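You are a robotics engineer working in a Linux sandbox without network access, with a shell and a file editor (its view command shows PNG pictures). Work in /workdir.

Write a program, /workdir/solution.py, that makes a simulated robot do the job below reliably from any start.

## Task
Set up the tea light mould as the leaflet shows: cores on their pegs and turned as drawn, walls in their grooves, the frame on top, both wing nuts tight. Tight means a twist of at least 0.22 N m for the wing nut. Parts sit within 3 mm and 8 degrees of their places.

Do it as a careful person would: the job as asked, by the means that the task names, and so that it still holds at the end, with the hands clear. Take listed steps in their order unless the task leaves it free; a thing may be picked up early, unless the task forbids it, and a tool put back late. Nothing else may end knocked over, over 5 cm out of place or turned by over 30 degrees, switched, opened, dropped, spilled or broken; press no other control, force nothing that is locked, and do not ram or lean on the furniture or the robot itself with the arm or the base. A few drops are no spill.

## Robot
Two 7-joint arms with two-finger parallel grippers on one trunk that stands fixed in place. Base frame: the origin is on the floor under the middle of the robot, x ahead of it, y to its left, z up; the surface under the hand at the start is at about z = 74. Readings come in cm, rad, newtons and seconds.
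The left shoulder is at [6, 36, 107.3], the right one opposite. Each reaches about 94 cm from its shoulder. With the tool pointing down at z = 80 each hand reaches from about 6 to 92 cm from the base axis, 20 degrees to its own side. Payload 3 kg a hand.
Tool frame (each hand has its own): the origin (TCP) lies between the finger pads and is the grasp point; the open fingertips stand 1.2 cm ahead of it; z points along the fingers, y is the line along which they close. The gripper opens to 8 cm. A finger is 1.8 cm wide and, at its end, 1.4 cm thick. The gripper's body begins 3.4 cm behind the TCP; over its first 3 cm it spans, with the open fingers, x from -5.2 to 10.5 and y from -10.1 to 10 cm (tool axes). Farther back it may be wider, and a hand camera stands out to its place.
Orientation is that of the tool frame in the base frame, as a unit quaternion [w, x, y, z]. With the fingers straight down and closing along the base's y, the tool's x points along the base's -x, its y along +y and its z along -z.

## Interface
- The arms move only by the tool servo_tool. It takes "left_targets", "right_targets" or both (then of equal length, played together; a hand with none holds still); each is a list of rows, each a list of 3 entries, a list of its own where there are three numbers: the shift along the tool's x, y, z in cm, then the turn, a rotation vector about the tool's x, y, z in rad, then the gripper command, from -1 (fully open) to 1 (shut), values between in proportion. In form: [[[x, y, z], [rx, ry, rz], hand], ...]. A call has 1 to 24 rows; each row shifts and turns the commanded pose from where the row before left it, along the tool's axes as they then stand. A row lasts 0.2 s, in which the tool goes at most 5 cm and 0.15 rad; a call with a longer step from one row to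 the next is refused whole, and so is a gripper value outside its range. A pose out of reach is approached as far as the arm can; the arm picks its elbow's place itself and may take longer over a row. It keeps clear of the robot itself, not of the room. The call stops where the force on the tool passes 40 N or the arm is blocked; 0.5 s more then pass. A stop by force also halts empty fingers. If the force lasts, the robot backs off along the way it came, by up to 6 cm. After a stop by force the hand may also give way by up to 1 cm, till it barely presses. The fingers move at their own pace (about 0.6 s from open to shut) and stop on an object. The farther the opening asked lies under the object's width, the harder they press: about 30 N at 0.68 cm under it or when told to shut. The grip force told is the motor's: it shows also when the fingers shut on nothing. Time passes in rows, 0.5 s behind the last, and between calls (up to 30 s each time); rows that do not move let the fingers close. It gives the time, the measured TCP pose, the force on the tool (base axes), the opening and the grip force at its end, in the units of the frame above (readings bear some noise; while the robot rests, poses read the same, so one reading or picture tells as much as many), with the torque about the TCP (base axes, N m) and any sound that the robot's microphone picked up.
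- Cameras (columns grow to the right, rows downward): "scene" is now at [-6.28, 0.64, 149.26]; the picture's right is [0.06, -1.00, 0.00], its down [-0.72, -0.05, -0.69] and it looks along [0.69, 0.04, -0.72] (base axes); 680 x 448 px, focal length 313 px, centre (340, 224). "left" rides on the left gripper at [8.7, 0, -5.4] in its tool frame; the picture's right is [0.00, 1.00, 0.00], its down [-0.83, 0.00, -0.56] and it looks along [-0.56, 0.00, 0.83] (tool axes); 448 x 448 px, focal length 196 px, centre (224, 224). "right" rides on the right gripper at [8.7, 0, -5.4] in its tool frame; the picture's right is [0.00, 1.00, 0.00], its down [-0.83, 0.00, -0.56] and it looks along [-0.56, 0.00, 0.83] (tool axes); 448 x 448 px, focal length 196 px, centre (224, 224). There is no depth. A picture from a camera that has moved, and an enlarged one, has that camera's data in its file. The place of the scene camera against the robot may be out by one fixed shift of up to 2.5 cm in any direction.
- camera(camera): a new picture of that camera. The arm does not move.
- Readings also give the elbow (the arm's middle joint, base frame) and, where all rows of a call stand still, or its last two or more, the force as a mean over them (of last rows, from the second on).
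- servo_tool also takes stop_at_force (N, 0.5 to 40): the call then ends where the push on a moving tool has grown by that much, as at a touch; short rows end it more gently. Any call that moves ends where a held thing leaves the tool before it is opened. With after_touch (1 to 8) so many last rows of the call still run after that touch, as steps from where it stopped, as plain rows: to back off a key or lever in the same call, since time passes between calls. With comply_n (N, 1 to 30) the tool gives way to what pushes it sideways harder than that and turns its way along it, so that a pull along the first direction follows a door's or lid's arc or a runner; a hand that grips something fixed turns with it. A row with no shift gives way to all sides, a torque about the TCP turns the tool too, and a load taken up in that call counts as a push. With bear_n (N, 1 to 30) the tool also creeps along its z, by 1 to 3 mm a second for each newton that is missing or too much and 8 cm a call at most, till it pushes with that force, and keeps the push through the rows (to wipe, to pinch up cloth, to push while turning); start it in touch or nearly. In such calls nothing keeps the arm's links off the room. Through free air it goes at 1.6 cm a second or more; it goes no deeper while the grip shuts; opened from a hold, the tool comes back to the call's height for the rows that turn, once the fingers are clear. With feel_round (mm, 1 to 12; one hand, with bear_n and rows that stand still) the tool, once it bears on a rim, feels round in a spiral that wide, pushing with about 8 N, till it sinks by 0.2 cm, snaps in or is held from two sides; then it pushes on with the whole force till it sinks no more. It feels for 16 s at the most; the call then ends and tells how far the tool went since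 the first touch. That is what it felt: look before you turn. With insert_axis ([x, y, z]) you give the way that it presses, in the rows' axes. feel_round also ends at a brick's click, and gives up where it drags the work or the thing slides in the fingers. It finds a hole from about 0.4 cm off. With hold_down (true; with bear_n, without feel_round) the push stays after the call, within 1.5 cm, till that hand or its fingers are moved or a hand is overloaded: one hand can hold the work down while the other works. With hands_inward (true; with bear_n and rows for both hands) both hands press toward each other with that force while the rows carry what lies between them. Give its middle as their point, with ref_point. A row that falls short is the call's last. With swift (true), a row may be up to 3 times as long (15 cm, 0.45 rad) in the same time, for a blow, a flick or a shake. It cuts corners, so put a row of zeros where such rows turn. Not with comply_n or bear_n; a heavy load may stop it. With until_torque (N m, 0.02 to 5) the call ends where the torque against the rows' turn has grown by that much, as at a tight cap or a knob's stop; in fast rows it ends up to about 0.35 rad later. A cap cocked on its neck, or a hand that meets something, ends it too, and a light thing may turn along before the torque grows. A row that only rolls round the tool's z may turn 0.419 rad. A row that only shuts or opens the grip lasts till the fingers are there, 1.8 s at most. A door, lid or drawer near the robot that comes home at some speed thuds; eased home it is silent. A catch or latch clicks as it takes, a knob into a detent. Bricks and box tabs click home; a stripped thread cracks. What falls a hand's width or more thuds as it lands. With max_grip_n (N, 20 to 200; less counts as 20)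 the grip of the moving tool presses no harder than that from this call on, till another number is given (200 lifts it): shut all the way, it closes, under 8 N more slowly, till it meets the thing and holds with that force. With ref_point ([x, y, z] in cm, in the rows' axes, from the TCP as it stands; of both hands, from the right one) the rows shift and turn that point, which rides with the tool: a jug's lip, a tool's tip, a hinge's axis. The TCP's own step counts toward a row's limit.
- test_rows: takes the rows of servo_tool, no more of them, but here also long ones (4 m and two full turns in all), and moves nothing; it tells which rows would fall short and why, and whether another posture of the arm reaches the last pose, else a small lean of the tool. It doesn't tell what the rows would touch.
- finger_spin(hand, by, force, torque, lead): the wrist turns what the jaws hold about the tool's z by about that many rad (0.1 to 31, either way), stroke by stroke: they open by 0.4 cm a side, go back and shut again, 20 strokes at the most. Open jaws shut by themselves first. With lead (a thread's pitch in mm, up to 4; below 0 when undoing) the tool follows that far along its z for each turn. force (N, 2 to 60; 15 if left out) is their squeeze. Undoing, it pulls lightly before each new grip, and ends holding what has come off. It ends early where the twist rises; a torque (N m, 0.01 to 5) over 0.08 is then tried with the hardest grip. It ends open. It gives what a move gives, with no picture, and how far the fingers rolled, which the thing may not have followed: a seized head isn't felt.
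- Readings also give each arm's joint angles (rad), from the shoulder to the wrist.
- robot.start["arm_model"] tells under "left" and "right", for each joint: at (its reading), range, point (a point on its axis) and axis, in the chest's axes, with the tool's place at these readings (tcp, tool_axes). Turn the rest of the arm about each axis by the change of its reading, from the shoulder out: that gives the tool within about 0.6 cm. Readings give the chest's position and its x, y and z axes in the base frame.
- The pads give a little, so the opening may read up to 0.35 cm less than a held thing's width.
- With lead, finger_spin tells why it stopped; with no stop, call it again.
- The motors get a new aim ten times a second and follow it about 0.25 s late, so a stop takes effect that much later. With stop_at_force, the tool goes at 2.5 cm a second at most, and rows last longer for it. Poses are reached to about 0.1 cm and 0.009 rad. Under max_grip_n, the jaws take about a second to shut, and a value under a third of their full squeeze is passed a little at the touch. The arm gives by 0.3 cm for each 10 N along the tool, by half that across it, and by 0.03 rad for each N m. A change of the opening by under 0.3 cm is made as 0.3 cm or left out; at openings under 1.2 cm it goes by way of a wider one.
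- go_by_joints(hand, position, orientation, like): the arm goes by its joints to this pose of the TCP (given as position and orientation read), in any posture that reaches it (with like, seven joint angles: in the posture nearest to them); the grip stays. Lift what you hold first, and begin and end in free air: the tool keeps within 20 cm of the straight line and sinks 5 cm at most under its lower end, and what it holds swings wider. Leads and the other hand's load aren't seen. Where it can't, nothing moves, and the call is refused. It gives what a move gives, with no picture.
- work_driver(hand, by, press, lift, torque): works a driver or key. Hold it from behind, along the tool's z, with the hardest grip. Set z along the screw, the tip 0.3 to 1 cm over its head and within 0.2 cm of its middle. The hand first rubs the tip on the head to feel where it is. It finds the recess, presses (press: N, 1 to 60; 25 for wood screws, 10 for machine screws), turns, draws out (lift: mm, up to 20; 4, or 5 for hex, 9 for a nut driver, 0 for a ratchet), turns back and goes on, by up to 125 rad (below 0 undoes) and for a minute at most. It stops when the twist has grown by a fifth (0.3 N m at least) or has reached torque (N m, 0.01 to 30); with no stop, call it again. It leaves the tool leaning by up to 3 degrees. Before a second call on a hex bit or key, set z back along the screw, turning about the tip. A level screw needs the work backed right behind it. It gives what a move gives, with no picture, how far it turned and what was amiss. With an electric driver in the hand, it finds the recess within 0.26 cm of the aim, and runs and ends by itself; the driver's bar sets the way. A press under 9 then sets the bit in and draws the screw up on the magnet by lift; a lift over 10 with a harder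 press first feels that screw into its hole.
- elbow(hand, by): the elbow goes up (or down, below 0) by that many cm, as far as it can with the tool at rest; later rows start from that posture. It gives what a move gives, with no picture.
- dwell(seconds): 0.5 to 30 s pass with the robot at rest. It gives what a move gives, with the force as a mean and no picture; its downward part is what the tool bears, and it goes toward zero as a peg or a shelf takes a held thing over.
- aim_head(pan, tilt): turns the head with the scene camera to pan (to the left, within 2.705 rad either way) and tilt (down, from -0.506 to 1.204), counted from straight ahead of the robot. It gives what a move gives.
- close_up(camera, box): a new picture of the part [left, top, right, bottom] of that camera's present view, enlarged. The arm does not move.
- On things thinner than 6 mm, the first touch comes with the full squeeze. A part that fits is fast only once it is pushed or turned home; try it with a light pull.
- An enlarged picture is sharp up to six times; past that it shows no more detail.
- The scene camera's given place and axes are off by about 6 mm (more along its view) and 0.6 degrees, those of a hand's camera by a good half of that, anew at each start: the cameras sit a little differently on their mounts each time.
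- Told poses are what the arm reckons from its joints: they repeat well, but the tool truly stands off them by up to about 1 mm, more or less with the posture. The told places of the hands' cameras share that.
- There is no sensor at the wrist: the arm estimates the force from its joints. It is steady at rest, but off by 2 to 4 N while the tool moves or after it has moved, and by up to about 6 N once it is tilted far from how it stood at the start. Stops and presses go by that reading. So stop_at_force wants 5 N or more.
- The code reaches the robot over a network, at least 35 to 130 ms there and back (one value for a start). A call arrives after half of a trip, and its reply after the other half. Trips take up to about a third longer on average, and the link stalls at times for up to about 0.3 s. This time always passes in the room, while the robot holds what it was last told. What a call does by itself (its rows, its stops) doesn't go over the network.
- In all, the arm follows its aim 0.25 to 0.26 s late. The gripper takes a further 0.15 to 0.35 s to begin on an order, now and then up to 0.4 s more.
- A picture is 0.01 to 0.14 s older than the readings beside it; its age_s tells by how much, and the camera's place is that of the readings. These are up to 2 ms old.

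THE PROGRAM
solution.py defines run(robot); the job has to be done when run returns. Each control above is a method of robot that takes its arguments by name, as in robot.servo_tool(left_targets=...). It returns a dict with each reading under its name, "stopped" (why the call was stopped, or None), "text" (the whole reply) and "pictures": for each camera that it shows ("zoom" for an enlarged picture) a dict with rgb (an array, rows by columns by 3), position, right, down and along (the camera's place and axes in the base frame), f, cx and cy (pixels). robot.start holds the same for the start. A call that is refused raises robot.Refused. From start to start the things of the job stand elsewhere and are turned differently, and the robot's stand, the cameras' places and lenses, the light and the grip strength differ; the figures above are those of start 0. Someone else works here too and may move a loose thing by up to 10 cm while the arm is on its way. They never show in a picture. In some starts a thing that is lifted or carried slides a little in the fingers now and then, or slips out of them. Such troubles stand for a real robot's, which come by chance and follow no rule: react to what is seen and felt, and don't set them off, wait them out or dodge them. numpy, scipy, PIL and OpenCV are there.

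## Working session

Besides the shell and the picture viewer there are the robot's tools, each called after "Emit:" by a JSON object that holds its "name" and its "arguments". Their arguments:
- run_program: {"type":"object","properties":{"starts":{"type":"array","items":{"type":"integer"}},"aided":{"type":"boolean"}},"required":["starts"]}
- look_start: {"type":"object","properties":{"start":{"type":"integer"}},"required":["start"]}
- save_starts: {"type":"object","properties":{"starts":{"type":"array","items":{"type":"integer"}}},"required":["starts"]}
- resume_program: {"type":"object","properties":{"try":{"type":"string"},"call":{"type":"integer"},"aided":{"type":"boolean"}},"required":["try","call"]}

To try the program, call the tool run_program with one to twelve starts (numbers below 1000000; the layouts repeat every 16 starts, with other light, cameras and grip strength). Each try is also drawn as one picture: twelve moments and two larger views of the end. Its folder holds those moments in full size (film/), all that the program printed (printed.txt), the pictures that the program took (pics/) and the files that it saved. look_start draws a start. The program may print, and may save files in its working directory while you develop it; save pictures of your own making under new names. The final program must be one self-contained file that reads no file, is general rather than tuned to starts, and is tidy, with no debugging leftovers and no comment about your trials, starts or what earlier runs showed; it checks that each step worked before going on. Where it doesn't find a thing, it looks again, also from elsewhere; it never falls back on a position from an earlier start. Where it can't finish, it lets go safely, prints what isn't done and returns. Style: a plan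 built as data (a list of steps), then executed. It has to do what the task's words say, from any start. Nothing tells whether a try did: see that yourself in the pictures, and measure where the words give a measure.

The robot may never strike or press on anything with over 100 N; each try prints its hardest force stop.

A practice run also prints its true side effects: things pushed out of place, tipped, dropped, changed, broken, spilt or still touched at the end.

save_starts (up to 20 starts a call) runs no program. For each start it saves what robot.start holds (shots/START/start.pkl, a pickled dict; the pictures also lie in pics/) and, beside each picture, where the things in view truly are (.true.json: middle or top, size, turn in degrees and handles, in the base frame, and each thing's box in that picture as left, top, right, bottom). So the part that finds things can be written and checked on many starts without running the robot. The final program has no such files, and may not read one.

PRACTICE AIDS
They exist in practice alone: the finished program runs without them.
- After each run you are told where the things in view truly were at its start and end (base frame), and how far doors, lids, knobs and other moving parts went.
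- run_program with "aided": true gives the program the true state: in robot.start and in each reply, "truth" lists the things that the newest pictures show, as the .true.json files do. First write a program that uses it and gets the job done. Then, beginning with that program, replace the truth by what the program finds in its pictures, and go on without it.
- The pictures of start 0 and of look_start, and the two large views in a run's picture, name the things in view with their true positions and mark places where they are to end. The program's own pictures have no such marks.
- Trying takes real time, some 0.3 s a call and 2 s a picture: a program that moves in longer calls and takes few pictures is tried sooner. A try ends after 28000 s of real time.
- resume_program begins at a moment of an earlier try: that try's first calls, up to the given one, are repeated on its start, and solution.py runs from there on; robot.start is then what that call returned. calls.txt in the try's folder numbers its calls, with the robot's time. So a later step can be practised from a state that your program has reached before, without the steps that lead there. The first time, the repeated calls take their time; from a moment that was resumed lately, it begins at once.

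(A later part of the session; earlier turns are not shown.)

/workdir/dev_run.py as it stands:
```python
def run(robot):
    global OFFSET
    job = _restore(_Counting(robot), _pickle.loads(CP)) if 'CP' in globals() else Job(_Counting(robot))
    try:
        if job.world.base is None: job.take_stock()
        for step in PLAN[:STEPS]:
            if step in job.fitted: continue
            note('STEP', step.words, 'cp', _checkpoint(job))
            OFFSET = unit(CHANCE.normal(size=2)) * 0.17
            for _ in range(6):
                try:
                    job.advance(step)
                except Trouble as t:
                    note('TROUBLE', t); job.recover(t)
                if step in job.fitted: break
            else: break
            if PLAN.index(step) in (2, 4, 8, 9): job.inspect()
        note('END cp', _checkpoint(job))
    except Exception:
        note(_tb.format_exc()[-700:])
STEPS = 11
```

View /workdir/pics/a.png

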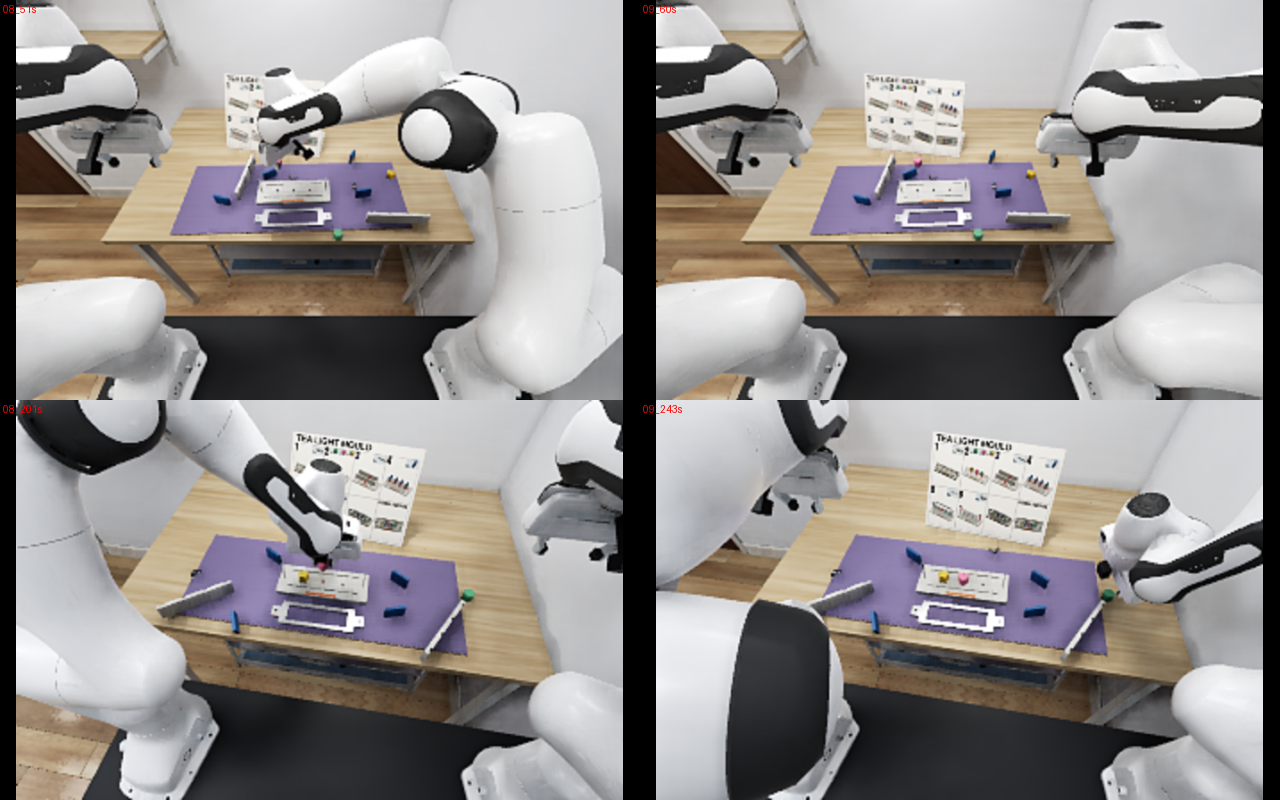

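```bash
cd /workdir && wc -l src/*.py dev.py dev_run.py && cat src/a_geometry.py src/b_parts.py
```

```text
  217 src/a_geometry.py
  228 src/b_parts.py
  356 src/c_vision.py
  176 src/d_world.py
  195 src/e_arm.py
  302 src/f_planner.py
  364 src/g_job.py
   39 src/y_plan.py
   87 dev.py
   21 dev_run.py
 1985 total
import itertools

import cv2
import numpy as np
from scipy.spatial import ConvexHull, cKDTree
from scipy.spatial.transform import Rotation

# ---------------------------------------------------------------- poses (cm, rad)

X, Y, Z = np.eye(3)
CHANCE = np.random.default_rng(1)


def unit(v):
    v = np.asarray(v, float)
    return v / np.maximum(np.linalg.norm(v, axis=-1, keepdims=True), 1e-12)


def turn(vector):
    return Rotation.from_rotvec(vector).as_matrix()


def turn_vector(R):
    return Rotation.from_matrix(R).as_rotvec()


def pose(p=(0, 0, 0), R=np.eye(3)):
    """A 4 x 4 pose, or a stack of them."""
    T = np.zeros(np.broadcast_shapes(np.shape(p)[:-1], np.shape(R)[:-2]) + (4, 4))
    T[..., :3, :3], T[..., :3, 3], T[..., 3, 3] = R, p, 1
    return T


def inverse(T):
    R = np.swapaxes(T[..., :3, :3], -1, -2)
    return pose(-(R @ T[..., :3, 3:])[..., 0], R)


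def apply(T, points):
    moved = np.atleast_2d(points) @ np.swapaxes(T[..., :3, :3], -1, -2) + T[..., None, :3, 3]
    return moved if np.ndim(points) > 1 else moved[..., 0, :]


def shifted(T, by):
    return pose(T[..., :3, 3] + by, T[..., :3, :3])


def backed(T, by):
    """T drawn back along its own z."""
    return shifted(T, -by * T[..., :3, 2])


def nudged(T, step):
    """T shifted by step[:3] and turned about its own origin by step[3:], in the outer axes."""
    return pose(T[:3, 3] + step[:3], turn(step[3:]) @ T[:3, :3])


def difference(A, B):
    """The step that nudges B into A."""
    return np.r_[A[:3, 3] - B[:3, 3], turn_vector(A[:3, :3] @ B[:3, :3].T)]


def apart(A, B):
    """Distance and angle between two poses."""
    step = difference(A, B)
    return np.linalg.norm(step[:3]), np.linalg.norm(step[3:])


def between(A, B, step, angle):
    """Poses on the straight way from A to B, without A, at most a step and an angle apart."""
    way = difference(B, A)
    count = int(max(1, np.ceil(np.linalg.norm(way[:3]) / step), np.ceil(np.linalg.norm(way[3:]) / angle)))
    return [nudged(A, way * k / count) for k in range(1, count + 1)]


def swing(a, b):
    """The least turn that takes direction a into direction b."""
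    return Rotation.align_vectors([b], [a])[0].as_matrix()


def distinct(rotations, symmetries, angle):
    """Indices of those rotations that differ by the angle from all before, up to the symmetries."""
    keep, left = [], np.ones(len(rotations), bool)
    for i, R in enumerate(rotations):
        if left[i]:
            keep.append(i)
            trace = np.einsum("nij,sij->ns", rotations, R @ symmetries).max(1)
            left &= trace < 1 + 2 * np.cos(angle)
    return keep


# ---------------------------------------------------------------- solids


def box(x0, x1, y0, y1, z0, z1):
    return np.array(list(itertools.product((x0, x1), (y0, y1), (z0, z1))), float)


def prism(outline, *heights):
    return np.array([(x, y, z) for x, y in outline for z in heights], float)


def circle(radius, count=16, x=0.0, y=0.0):
    a = np.arange(count) * 2 * np.pi / count
    return np.c_[x + radius * np.cos(a), y + radius * np.sin(a)]


def rounded(x0, x1, y0, y1, r):
    centres = itertools.product((x0 + r, x1 - r), (y0 + r, y1 - r))
    return np.vstack([circle(r, 12, x, y) for x, y in centres])


def mirrored(pieces, *axes):
    for axis in axes:
        pieces = pieces + [p * (1 - 2 * axis) for p in pieces]
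    return pieces


def spaced(a, b, step):
    count = max(1, int(round(np.linalg.norm(b - a) / step)))
    return a + np.outer((np.arange(count) + 0.5) / count, b - a)


def thinned(points, cell):
    """One point out of each cell of a grid, the first that lies in it."""
    return points[np.unique(np.floor(points / cell), axis=0, return_index=True)[1]]


class Solid:
    """A union of convex pieces, with points along the edges that a camera can see.

    marks are closed outlines drawn on a face, given as (corners, the face's normal).
    """

    def __init__(self, pieces, marks=(), bevel=0.0, step=0.25):
        hulls = [ConvexHull(piece) for piece in pieces]
        self.pieces = [h.points[h.vertices] for h in hulls]
        self.planes = [np.unique(h.equations.round(6), axis=0) for h in hulls]
        self.corners = np.vstack(self.pieces)
        self.low, self.high = self.corners.min(0), self.corners.max(0)
        self.middle = (self.low + self.high) / 2
        self.radius = np.linalg.norm(self.corners - self.middle, axis=1).max()
        rows = []
        for h in hulls:
            for i, neighbours in enumerate(h.neighbors):
                for j in neighbours[neighbours > i]:
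                    n1, n2 = h.equations[i, :3], h.equations[j, :3]
                    if n1 @ n2 < 0.9999:
                        a, b = h.points[np.intersect1d(h.simplices[i], h.simplices[j])]
                        cut = bevel * (max(abs(n1[2]), abs(n2[2])) > 0.99)
                        rows += [np.r_[p, unit(b - a), n1, n2, cut] for p in spaced(a, b, step)]
        rows = np.array(rows)
        out = np.ones(len(rows), bool)
        for n in (rows[:, 6:9], rows[:, 9:12]):
            out &= self.distance(rows[:, :3] + 0.02 * n) > 0.005
        rows = list(rows[out])
        for corners, n in marks:
            for a, b in zip(corners, np.roll(corners, 1, axis=0)):
                rows += [np.r_[p, unit(b - a), n, n, -1] for p in spaced(a, b, step)]
        rows = np.array(rows)
        self.p, self.t, self.n1, self.n2 = np.split(rows[:, :12], 4, axis=1)
        self.bevel = np.maximum(rows[:, 12], 0)
        self.marked = rows[:, 12] < 0
        self.sharp = (np.sum(self.n1 * self.n2, axis=1) < 0.5) | self.marked
        faces = [spaced(p, c, 4 * step) for h in hulls for a, b, c in h.points[h.simplices]
                 for p in spaced(a, b, 4 * step)]
        skin = np.vstack([thinned(np.vstack([self.corners, self.p]), 1.5 * step),
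                          thinned(np.vstack(faces), 4 * step)])
        self.skin = skin[self.distance(skin) > -0.01]

    def distance(self, points):
        """A lower bound of the distance from the solid, below zero inside."""
        return np.min([(points @ q[:, :3].T + q[:, 3]).max(-1) for q in self.planes], axis=0)

    def room(self, poses, points, most=3.0):
        """How far the solid stays from the points at each of the poses, up to a limit."""
        room = np.full(len(poses), most)
        if len(poses):
            middles = apply(poses, self.middle)
            low, high = middles.min(0) - self.radius - most, middles.max(0) + self.radius + most
            points = points[np.all((points > low) & (points < high), axis=1)].astype(np.float32)
        for first in range(0, len(poses), 100):
            local = apply(inverse(poses[first:first + 100]).astype(np.float32), points)
            near = np.ones(local.shape[:2], bool)
            for k in range(3):
                near &= (local[..., k] > self.low[k] - most) & (local[..., k] < self.high[k] + most)
            np.minimum.at(room, first + np.nonzero(near)[0], self.distance(local[near]))
        return room

    def hides(self, eye, points, grow=0.0):
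        """Which of the points lie behind the solid, seen from the eye."""
        hidden = np.zeros(len(points), bool)
        for q in self.planes:
            start = q[:, :3] @ eye + q[:, 3] - grow
            rate = (points - eye) @ q[:, :3].T
            cut = -start / np.where(np.abs(rate) < 1e-9, 1e-9, rate)
            enter = np.where(rate <= -1e-9, cut, 0).max(1)
            leave = np.where(rate > -1e-9, cut, 1).min(1)
            hidden |= np.maximum(enter, 0) < np.minimum(leave, 1)
        return hidden

    def edges(self, eye):
        """The edges in sight: points, outward normals, and which are outline and which marks."""
        sight = unit(eye - self.p)
        a, b = np.sum(self.n1 * sight, axis=1), np.sum(self.n2 * sight, axis=1)
        outline = (a > 0) != (b > 0)
        keep = outline | (self.sharp & (np.minimum(a, b) > 0.1))
        keep &= np.abs(np.sum(self.t * sight, axis=1)) < 0.97
        keep[keep] = ~self.hides(eye, self.p[keep], -0.01)
        p, t, n1, n2, cut = (v[keep] for v in (self.p, self.t, self.n1, self.n2, self.bevel))
        outline = outline[keep]
        m = unit(np.cross(t, sight[keep]))
        m *= np.where(np.sum(m * (n1 + n2), axis=1) < 0, -1, 1)[:, None]
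        least = np.minimum(np.sum(m * n1, axis=1), np.sum(m * n2, axis=1))
        p = p - cut[:, None] * np.where(outline[:, None], m * least[:, None], (n1 + n2) / 2)
        return p, m, outline, self.marked[keep]

# ---------------------------------------------------------------- the hand (tool axes)

FINGER = Solid([
    box(-0.9, 0.9, 0, 1.42, -0.7, 1.2),
    np.vstack([box(-0.9, 0.9, 0, 1.42, -0.8, -0.7), box(-1.05, 1.05, 1.0, 2.5, -2.6, -2.5)]),
    box(-1.05, 1.05, 1.0, 2.5, -3.6, -2.5),
], step=0.3)
PALM = Solid([
    box(-2, 2, -10.1, 10.1, -10.7, -3.45),
    box(-5.25, -2, -1.3, 1.3, -8.3, -4.55),
    np.array([(x, y, z) for x, z in ((10.7, -7), (9.2, -5.05), (7, -6.55), (8.95, -8.35))
              for y in (-1.3, 1.3)]),
    box(2, 9, -0.8, 0.8, -10, -7.3),
    prism(circle(4.6, 8), -16, -10),
    prism(circle(3, 8, 4.3, 4.3), -14.6, -10.5),
], step=0.8)
PAD_SIDE, PAD_BACK, PAD_TIP = 0.9, -0.7, 1.05
FULL_GAP = 8.0
DOWN = turn(np.pi * Y)


def finger_poses(tool, gap):
    half = np.multiply.outer(np.asarray(gap) / 2, Y)
    return [tool @ pose(half), tool @ pose(-half, turn(np.pi * Z))]


# ---------------------------------------------------------------- the parts

TABLE_TOP, BOARD_TOP = 74.0, 74.8
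STUD_X, STUD_TOP = 11.9, 8.0
PITCH = 0.1


def grasps(axis, centre, width, patch, depths, slides=(0,), cost=0.0):
    """(tool pose, width, cost) for each way to close along the axis on two opposite patches.

    patch holds their half sizes, along the part's z and across it.
    """
    axis, centre = np.asarray(axis, float), np.asarray(centre, float)
    up = Z if abs(axis[2]) < 0.5 else Y
    across = np.cross(axis, up)
    spots = np.array([centre + a * patch[0] * up + b * patch[1] * across
                      for a in np.linspace(-1, 1, 21) for b in np.linspace(-1, 1, 21)])
    found = []
    for angle in np.radians(np.arange(0, 360, 15)):
        back = np.cos(angle) * up + np.sin(angle) * across
        rim = min(patch[0] / (abs(np.cos(angle)) + 1e-6), patch[1] / (abs(np.sin(angle)) + 1e-6))
        R = np.c_[np.cross(back, axis), axis, -back]
        for depth, slide in itertools.product(depths, sorted({*slides, *np.negative(slides)})):
            tool = pose(centre + (rim - depth) * back + slide * R[:, 0], R)
            x, _, z = apply(inverse(tool), spots).T
            hold = np.minimum(PAD_SIDE - np.abs(x), np.minimum(PAD_TIP - z, z - PAD_BACK)).max()
            if hold > 0.3:
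                price = cost + 3 * (0.9 - hold) + 0.4 * (max(depths) - depth) + 0.3 * abs(slide)
                found += [(tool, width, price), (tool @ pose(R=turn(np.pi * Z)), width, price)]
    return found


class Kind:
    """A sort of thing: its shape and colour, how it may lie and how it may be held.

    alike are the turns about its pivot that leave its outline as it is, and fits those of them
    that also leave it fit for its place. plain is its shape without what is sunk or slender.
    leans are turns from which it drops back upright when it is let go.
    """

    def __init__(self, name, colour, solid, holds=(), alike=(), fits=(), pivot=None, plain=None,
                 movable=True, leans=()):
        self.name, self.colour, self.solid = name, colour, solid
        self.plain = solid if plain is None else Solid([plain])
        self.pivot = solid.middle if pivot is None else np.asarray(pivot, float)
        self.alike, self.fits = self.group(alike), self.group(fits)
        self.variants = self.alike[distinct(self.alike[:, :3, :3], self.fits[:, :3, :3], 0.1)]
        self.rests = self.stable_rests() if movable else [np.eye(3)]
        if holds:
            tools, widths, costs = (np.array(v) for v in zip(*holds))
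            free = PALM.room(tools, solid.skin, 0.5) > 0.3
            for T in finger_poses(tools, widths + 0.5):
                free &= FINGER.room(T, solid.skin, 0.5) > 0
            self.grasps, self.widths, self.costs = tools[free], widths[free], costs[free]
            turns = np.vstack([R @ self.alike[:, :3, :3] for R in self.rests] + [[turn(v)] for v in leans])
            turns = turns[np.unique(turns[:, 2].round(2), axis=0, return_index=True)[1]]
            self.set_downs = sorted(turns, key=self.upset)

    def upset(self, R):
        """The angle by which a turn leaves it off upright."""
        return np.arccos(np.clip((R @ self.fits[:, :3, :3])[:, 2, 2].max(), -1, 1))

    def group(self, generators):
        members = np.eye(3)[None]
        for vector in generators:
            count = round(2 * np.pi / np.linalg.norm(vector))
            members = np.concatenate([turn(k * vector) @ members for k in range(count)])
        return pose(self.pivot, members) @ pose(-self.pivot)

    def stable_rests(self):
        """The turns with which it stays lying on a level top, upright first."""
        solid = self.solid
        inner = np.random.default_rng(0).uniform(solid.low, solid.high, (20000, 3))
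        weight = inner[solid.distance(inner) < 0].mean(0)
        faces = np.unique(ConvexHull(solid.corners).equations.round(4), axis=0)
        depth = -(faces[:, :3] @ weight + faces[:, 3])
        ups = []
        for i in np.argsort(faces[:, 2]):
            leans = unit(faces[i, :3] + 0.08 * np.pad(circle(1, 8), ((0, 0), (0, 1)))
                         @ swing(Z, faces[i, :3]).T)
            under = np.argmax(leans @ faces[:, :3].T / depth, axis=1)
            new = all((self.alike[:, :3, :3] @ up @ -faces[i, :3]).max() < 0.99 for up in ups)
            if new and np.all(faces[under, :3] @ faces[i, :3] > 0.999):
                ups.append(-unit(faces[i, :3]))
        return [swing(up, Z) for up in ups]

    def lying(self, rotations, x, y, floor):
        """Poses with these turns, the pivot over x, y and the lowest point on the floor."""
        poses = pose(R=rotations) @ pose(-self.pivot)
        lift = floor - apply(poses, self.solid.corners)[..., 2].min(-1)
        return shifted(poses, np.stack(np.broadcast_arrays(x, y, lift), -1))


def base_kind():
    plate = rounded(-13.5, 13.5, -5.4, 5.4, 0.6)
    end = np.vstack([plate[plate[:, 0] > 0], [(10.585, 5.4), (10.585, -5.4)]])
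    stud = np.vstack([prism(circle(0.3, 16, STUD_X), 1.4, STUD_TOP - 0.18),
                      prism(circle(0.21, 16, STUD_X), STUD_TOP)])
    peg = np.vstack([box(-0.4, 0.4, -0.4, 0.4, 1.4, 2.3), box(-0.35, 0.35, -0.35, 0.35, 1.5, 2.5)])
    pieces = [prism(plate, 0, 1), box(-12.5, 12.5, -2.435, 2.435, 0.9, 1.5)]
    pieces += mirrored([box(-12.5, 12.5, 3.766, 5.4, 0.1, 1.5)], Y)
    pieces += mirrored([prism(end, 0.1, 1.5), stud], X) + [peg + x * X for x in (-6, 0, 6)]
    stripe = prism([(-4.5, -4.3), (4.5, -4.3), (4.5, -5.12), (-4.5, -5.12)], 1.5)
    solid = Solid(pieces, [(stripe, Z)], bevel=0.05)
    return Kind("mould base", "grey", solid, alike=[np.pi * Z], plain=prism(plate, 0, 1.5), movable=False)


def core_kind(name, colour, pieces, bites, alike, fits):
    """bites are (direction in degrees, cost) of the lines along which the jaws may close."""
    socket = prism([(-0.44, -0.44), (0.44, -0.44), (0.44, 0.44), (-0.44, 0.44)], 0)
    solid = Solid([prism(p, 0, 2.7) for p in pieces], [(socket, -Z)], bevel=0.06, step=0.15)
    holds = []
    for degrees, cost in bites:
        R = turn(np.radians(degrees) * Z)
        along, across, _ = (solid.corners @ R).T
        ends = [across[along > along.max() - 0.03], across[along < along.min() + 0.03]]
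        middle = (max(e.min() for e in ends) + min(e.max() for e in ends)) / 2
        centre = R @ [(along.max() + along.min()) / 2, middle, 1.35]
        patch = (1.35, max(0.05, min(np.ptp(e) for e in ends) / 2))
        holds += grasps(R[:, 0], centre, np.ptp(along), patch, (-0.45, 0, 0.6, 1.1), (0, 0.4), cost)
    return Kind(name, colour, solid, holds, alike + [np.pi * Y], fits, pivot=(0, 0, 1.35))


def star_kind():
    ray = np.array([(0.07, 1.726), (0.595, 0.82), (0.3, -0.3)])
    ray = np.vstack(mirrored([ray], X[:2]))
    pieces = [ray @ turn(0.4 * np.pi * k * Z)[:2, :2] for k in range(5)]
    bites = [(90 + 72 * k, 0) for k in range(5)] + [(72 * k, 2.5) for k in range(5)]
    return core_kind("star core", "yellow", pieces, bites, [0.4 * np.pi * Z], [])


def heart_kind():
    lobe = np.array([(0.03, -1.58), (0.69, -1.08), (1.18, -0.56), (1.5, -0.06), (1.62, 0.29),
                     (1.66, 0.5), (1.62, 0.96), (1.56, 1.11), (1.3, 1.43), (0.93, 1.58),
                     (0.71, 1.58), (0.52, 1.52), (0.19, 1.3), (-0.01, 1.06), (-0.03, -1.58)])
    bites = [(0, 0), (90, 0.5), (45, 2.5), (135, 2.5)]
    return core_kind("heart core", "pink", mirrored([lobe], X[:2]), bites, [], [])


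def hexagon_kind():
    bites = [(30 + 60 * k, 0) for k in range(3)] + [(60 * k, 2.5) for k in range(3)]
    return core_kind("hexagon core", "green", [circle(1.69, 6)], bites, [np.pi / 3 * Z], [np.pi * Z])


def wall_kind():
    cuts = [-10.5] + [x + side for x in (-9, -3, 3, 9) for side in (-0.56, 0.56)] + [10.5]
    pieces = [box(-10.5, 10.5, -0.575, 0.175, 0, 4.5)]
    pieces += [box(a, b, -0.575, 0.575, 0, 4.5) for a, b in zip(cuts[::2], cuts[1::2])]
    holds = grasps(Y, (0, 0, 2.25), 1.15, (2.25, 2), (-0.3, 0.05, 0.8), (0, 1.2))
    holds += grasps(Z, (0, 0, 2.25), 4.5, (0.575, 2), (-0.2, 0.3), cost=1)
    for x in (-6, 6):
        holds += grasps(Y, (x, 0, 2.25), 1.15, (2.25, 2), (-0.3, 0.05, 0.8), cost=3)
        holds += grasps(Z, (x, 0, 2.25), 4.5, (0.575, 2), (-0.2, 0.3), cost=3)
    return Kind("grooved wall", "grey", Solid(pieces, bevel=0.04), holds, [np.pi * Z, np.pi * Y],
                [np.pi * Y], plain=np.vstack(pieces))


def cross_kind():
    solid = Solid([box(-0.47, 0.47, -2.85, 2.85, 0, 4)], bevel=0.06, step=0.15)
    holds = grasps(X, (0, 0, 2), 0.94, (2, 2.85), (-0.45, -0.15, 0.6), (0, 0.8, 1.4))
    for z in (0.7, 2, 3.3):
        holds += grasps(Y, (0, 0, z), 5.7, (0.7, 0.47), (-0.6, -0.3, 0.1, 0.6), (0, 0.5), cost=1.5)
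    for y in (-2, 0, 2):
        holds += grasps(Z, (0, y, 2), 4.0, (0.8, 0.47), (-0.6, -0.3, 0.1), (0, 0.5), cost=2)
    flips = [np.pi * Z, np.pi * X]
    return Kind("cross wall", "blue", solid, holds, flips, flips)


def frame_kind():
    end = rounded(0, 10.45, -3.67, 3.67, 0.3)
    end = np.vstack([end[end[:, 0] > 1], [(8.5, 3.67), (8.5, -3.67)]])
    pieces = mirrored([box(-10, 10, 2.5, 3.67, 0, 1)], Y)
    pieces += mirrored([prism(end, 0, 1), prism(rounded(8.7, 13.17, -1.65, 1.65, 0.3), 0, 1)], X)
    holes = [(prism(circle(0.43, 12, x), z), n) for x in (-STUD_X, STUD_X) for z, n in ((0, -Z), (1, Z))]
    holds = []
    for x, side in itertools.product((0, -3, 3, -6, 6), (0, -1, 1)):
        width, cost = (1.17, 1.0) if side else (7.34, 0.0)
        holds += grasps(Y, (x, 3.085 * side, 0.5), width, (0.5, 1), (-0.3,), cost=cost + 0.4 * abs(x))
    flips = [np.pi * Z, np.pi * X]
    return Kind("clamp frame", "grey", Solid(pieces, holes, bevel=0.05), holds, flips, flips)


def nut_kind():
    wing = [(0.7, 0.22), (1.2, 0.4), (1.89, 1.29), (1.83, 1.88), (1.4, 2.05), (0.92, 1.78), (0.58, 1)]
    wing = np.array([(x, y, z) for x, z in wing for y in (-0.18, 0.18)])
    hub = prism(circle(0.755, 24), 0, 1) @ turn(np.pi / 24 * Z)
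    bore = [(prism(circle(0.34, 16), z), n) for z, n in ((0, -Z), (1, Z))]
    solid = Solid([hub] + mirrored([wing], X), bore, bevel=0.04, step=0.1)
    holds = grasps(X, (0, 0, 1.55), 3.72, (0.25, 0.18), (-0.7, -0.45, -0.2, 0.1), (0, 0.3, 0.55))
    for roll in (-0.3, 0.3):
        holds += grasps(turn(roll * Z) @ X, (0, 0, 1.55), 3.6, (0.25, 0.05), (-0.45, -0.25), cost=5)
    holds += grasps(Z, (0, 0, 0.88), 1.76, (0.45, 0.3), (-0.3, -0.1, 0.1), cost=6)
    return Kind("wing nut", "grey", solid, holds, [np.pi * Z], [np.pi * Z], leans=[0.2 * X, -0.2 * X])


BASE, WALL, CROSS, FRAME, NUT = base_kind(), wall_kind(), cross_kind(), frame_kind(), nut_kind()
STAR, HEART, HEXAGON = star_kind(), heart_kind(), hexagon_kind()
BOARD = Kind("work board", "purple", Solid([box(-41, 41, -17, 17, 0, 0.8)], step=1.0),
             alike=[np.pi * Z], fits=[np.pi * Z], movable=False)
LEAFLET = Kind("leaflet", "grey", Solid([np.vstack([box(-21, 21, -9.65, 9.65, 0, 0.01),
                                                    box(-21, 21, -0.1, 0.1, 26.4, 26.5)])], step=0.6),
               alike=[np.pi * Z], fits=[np.pi * Z], movable=False)
```

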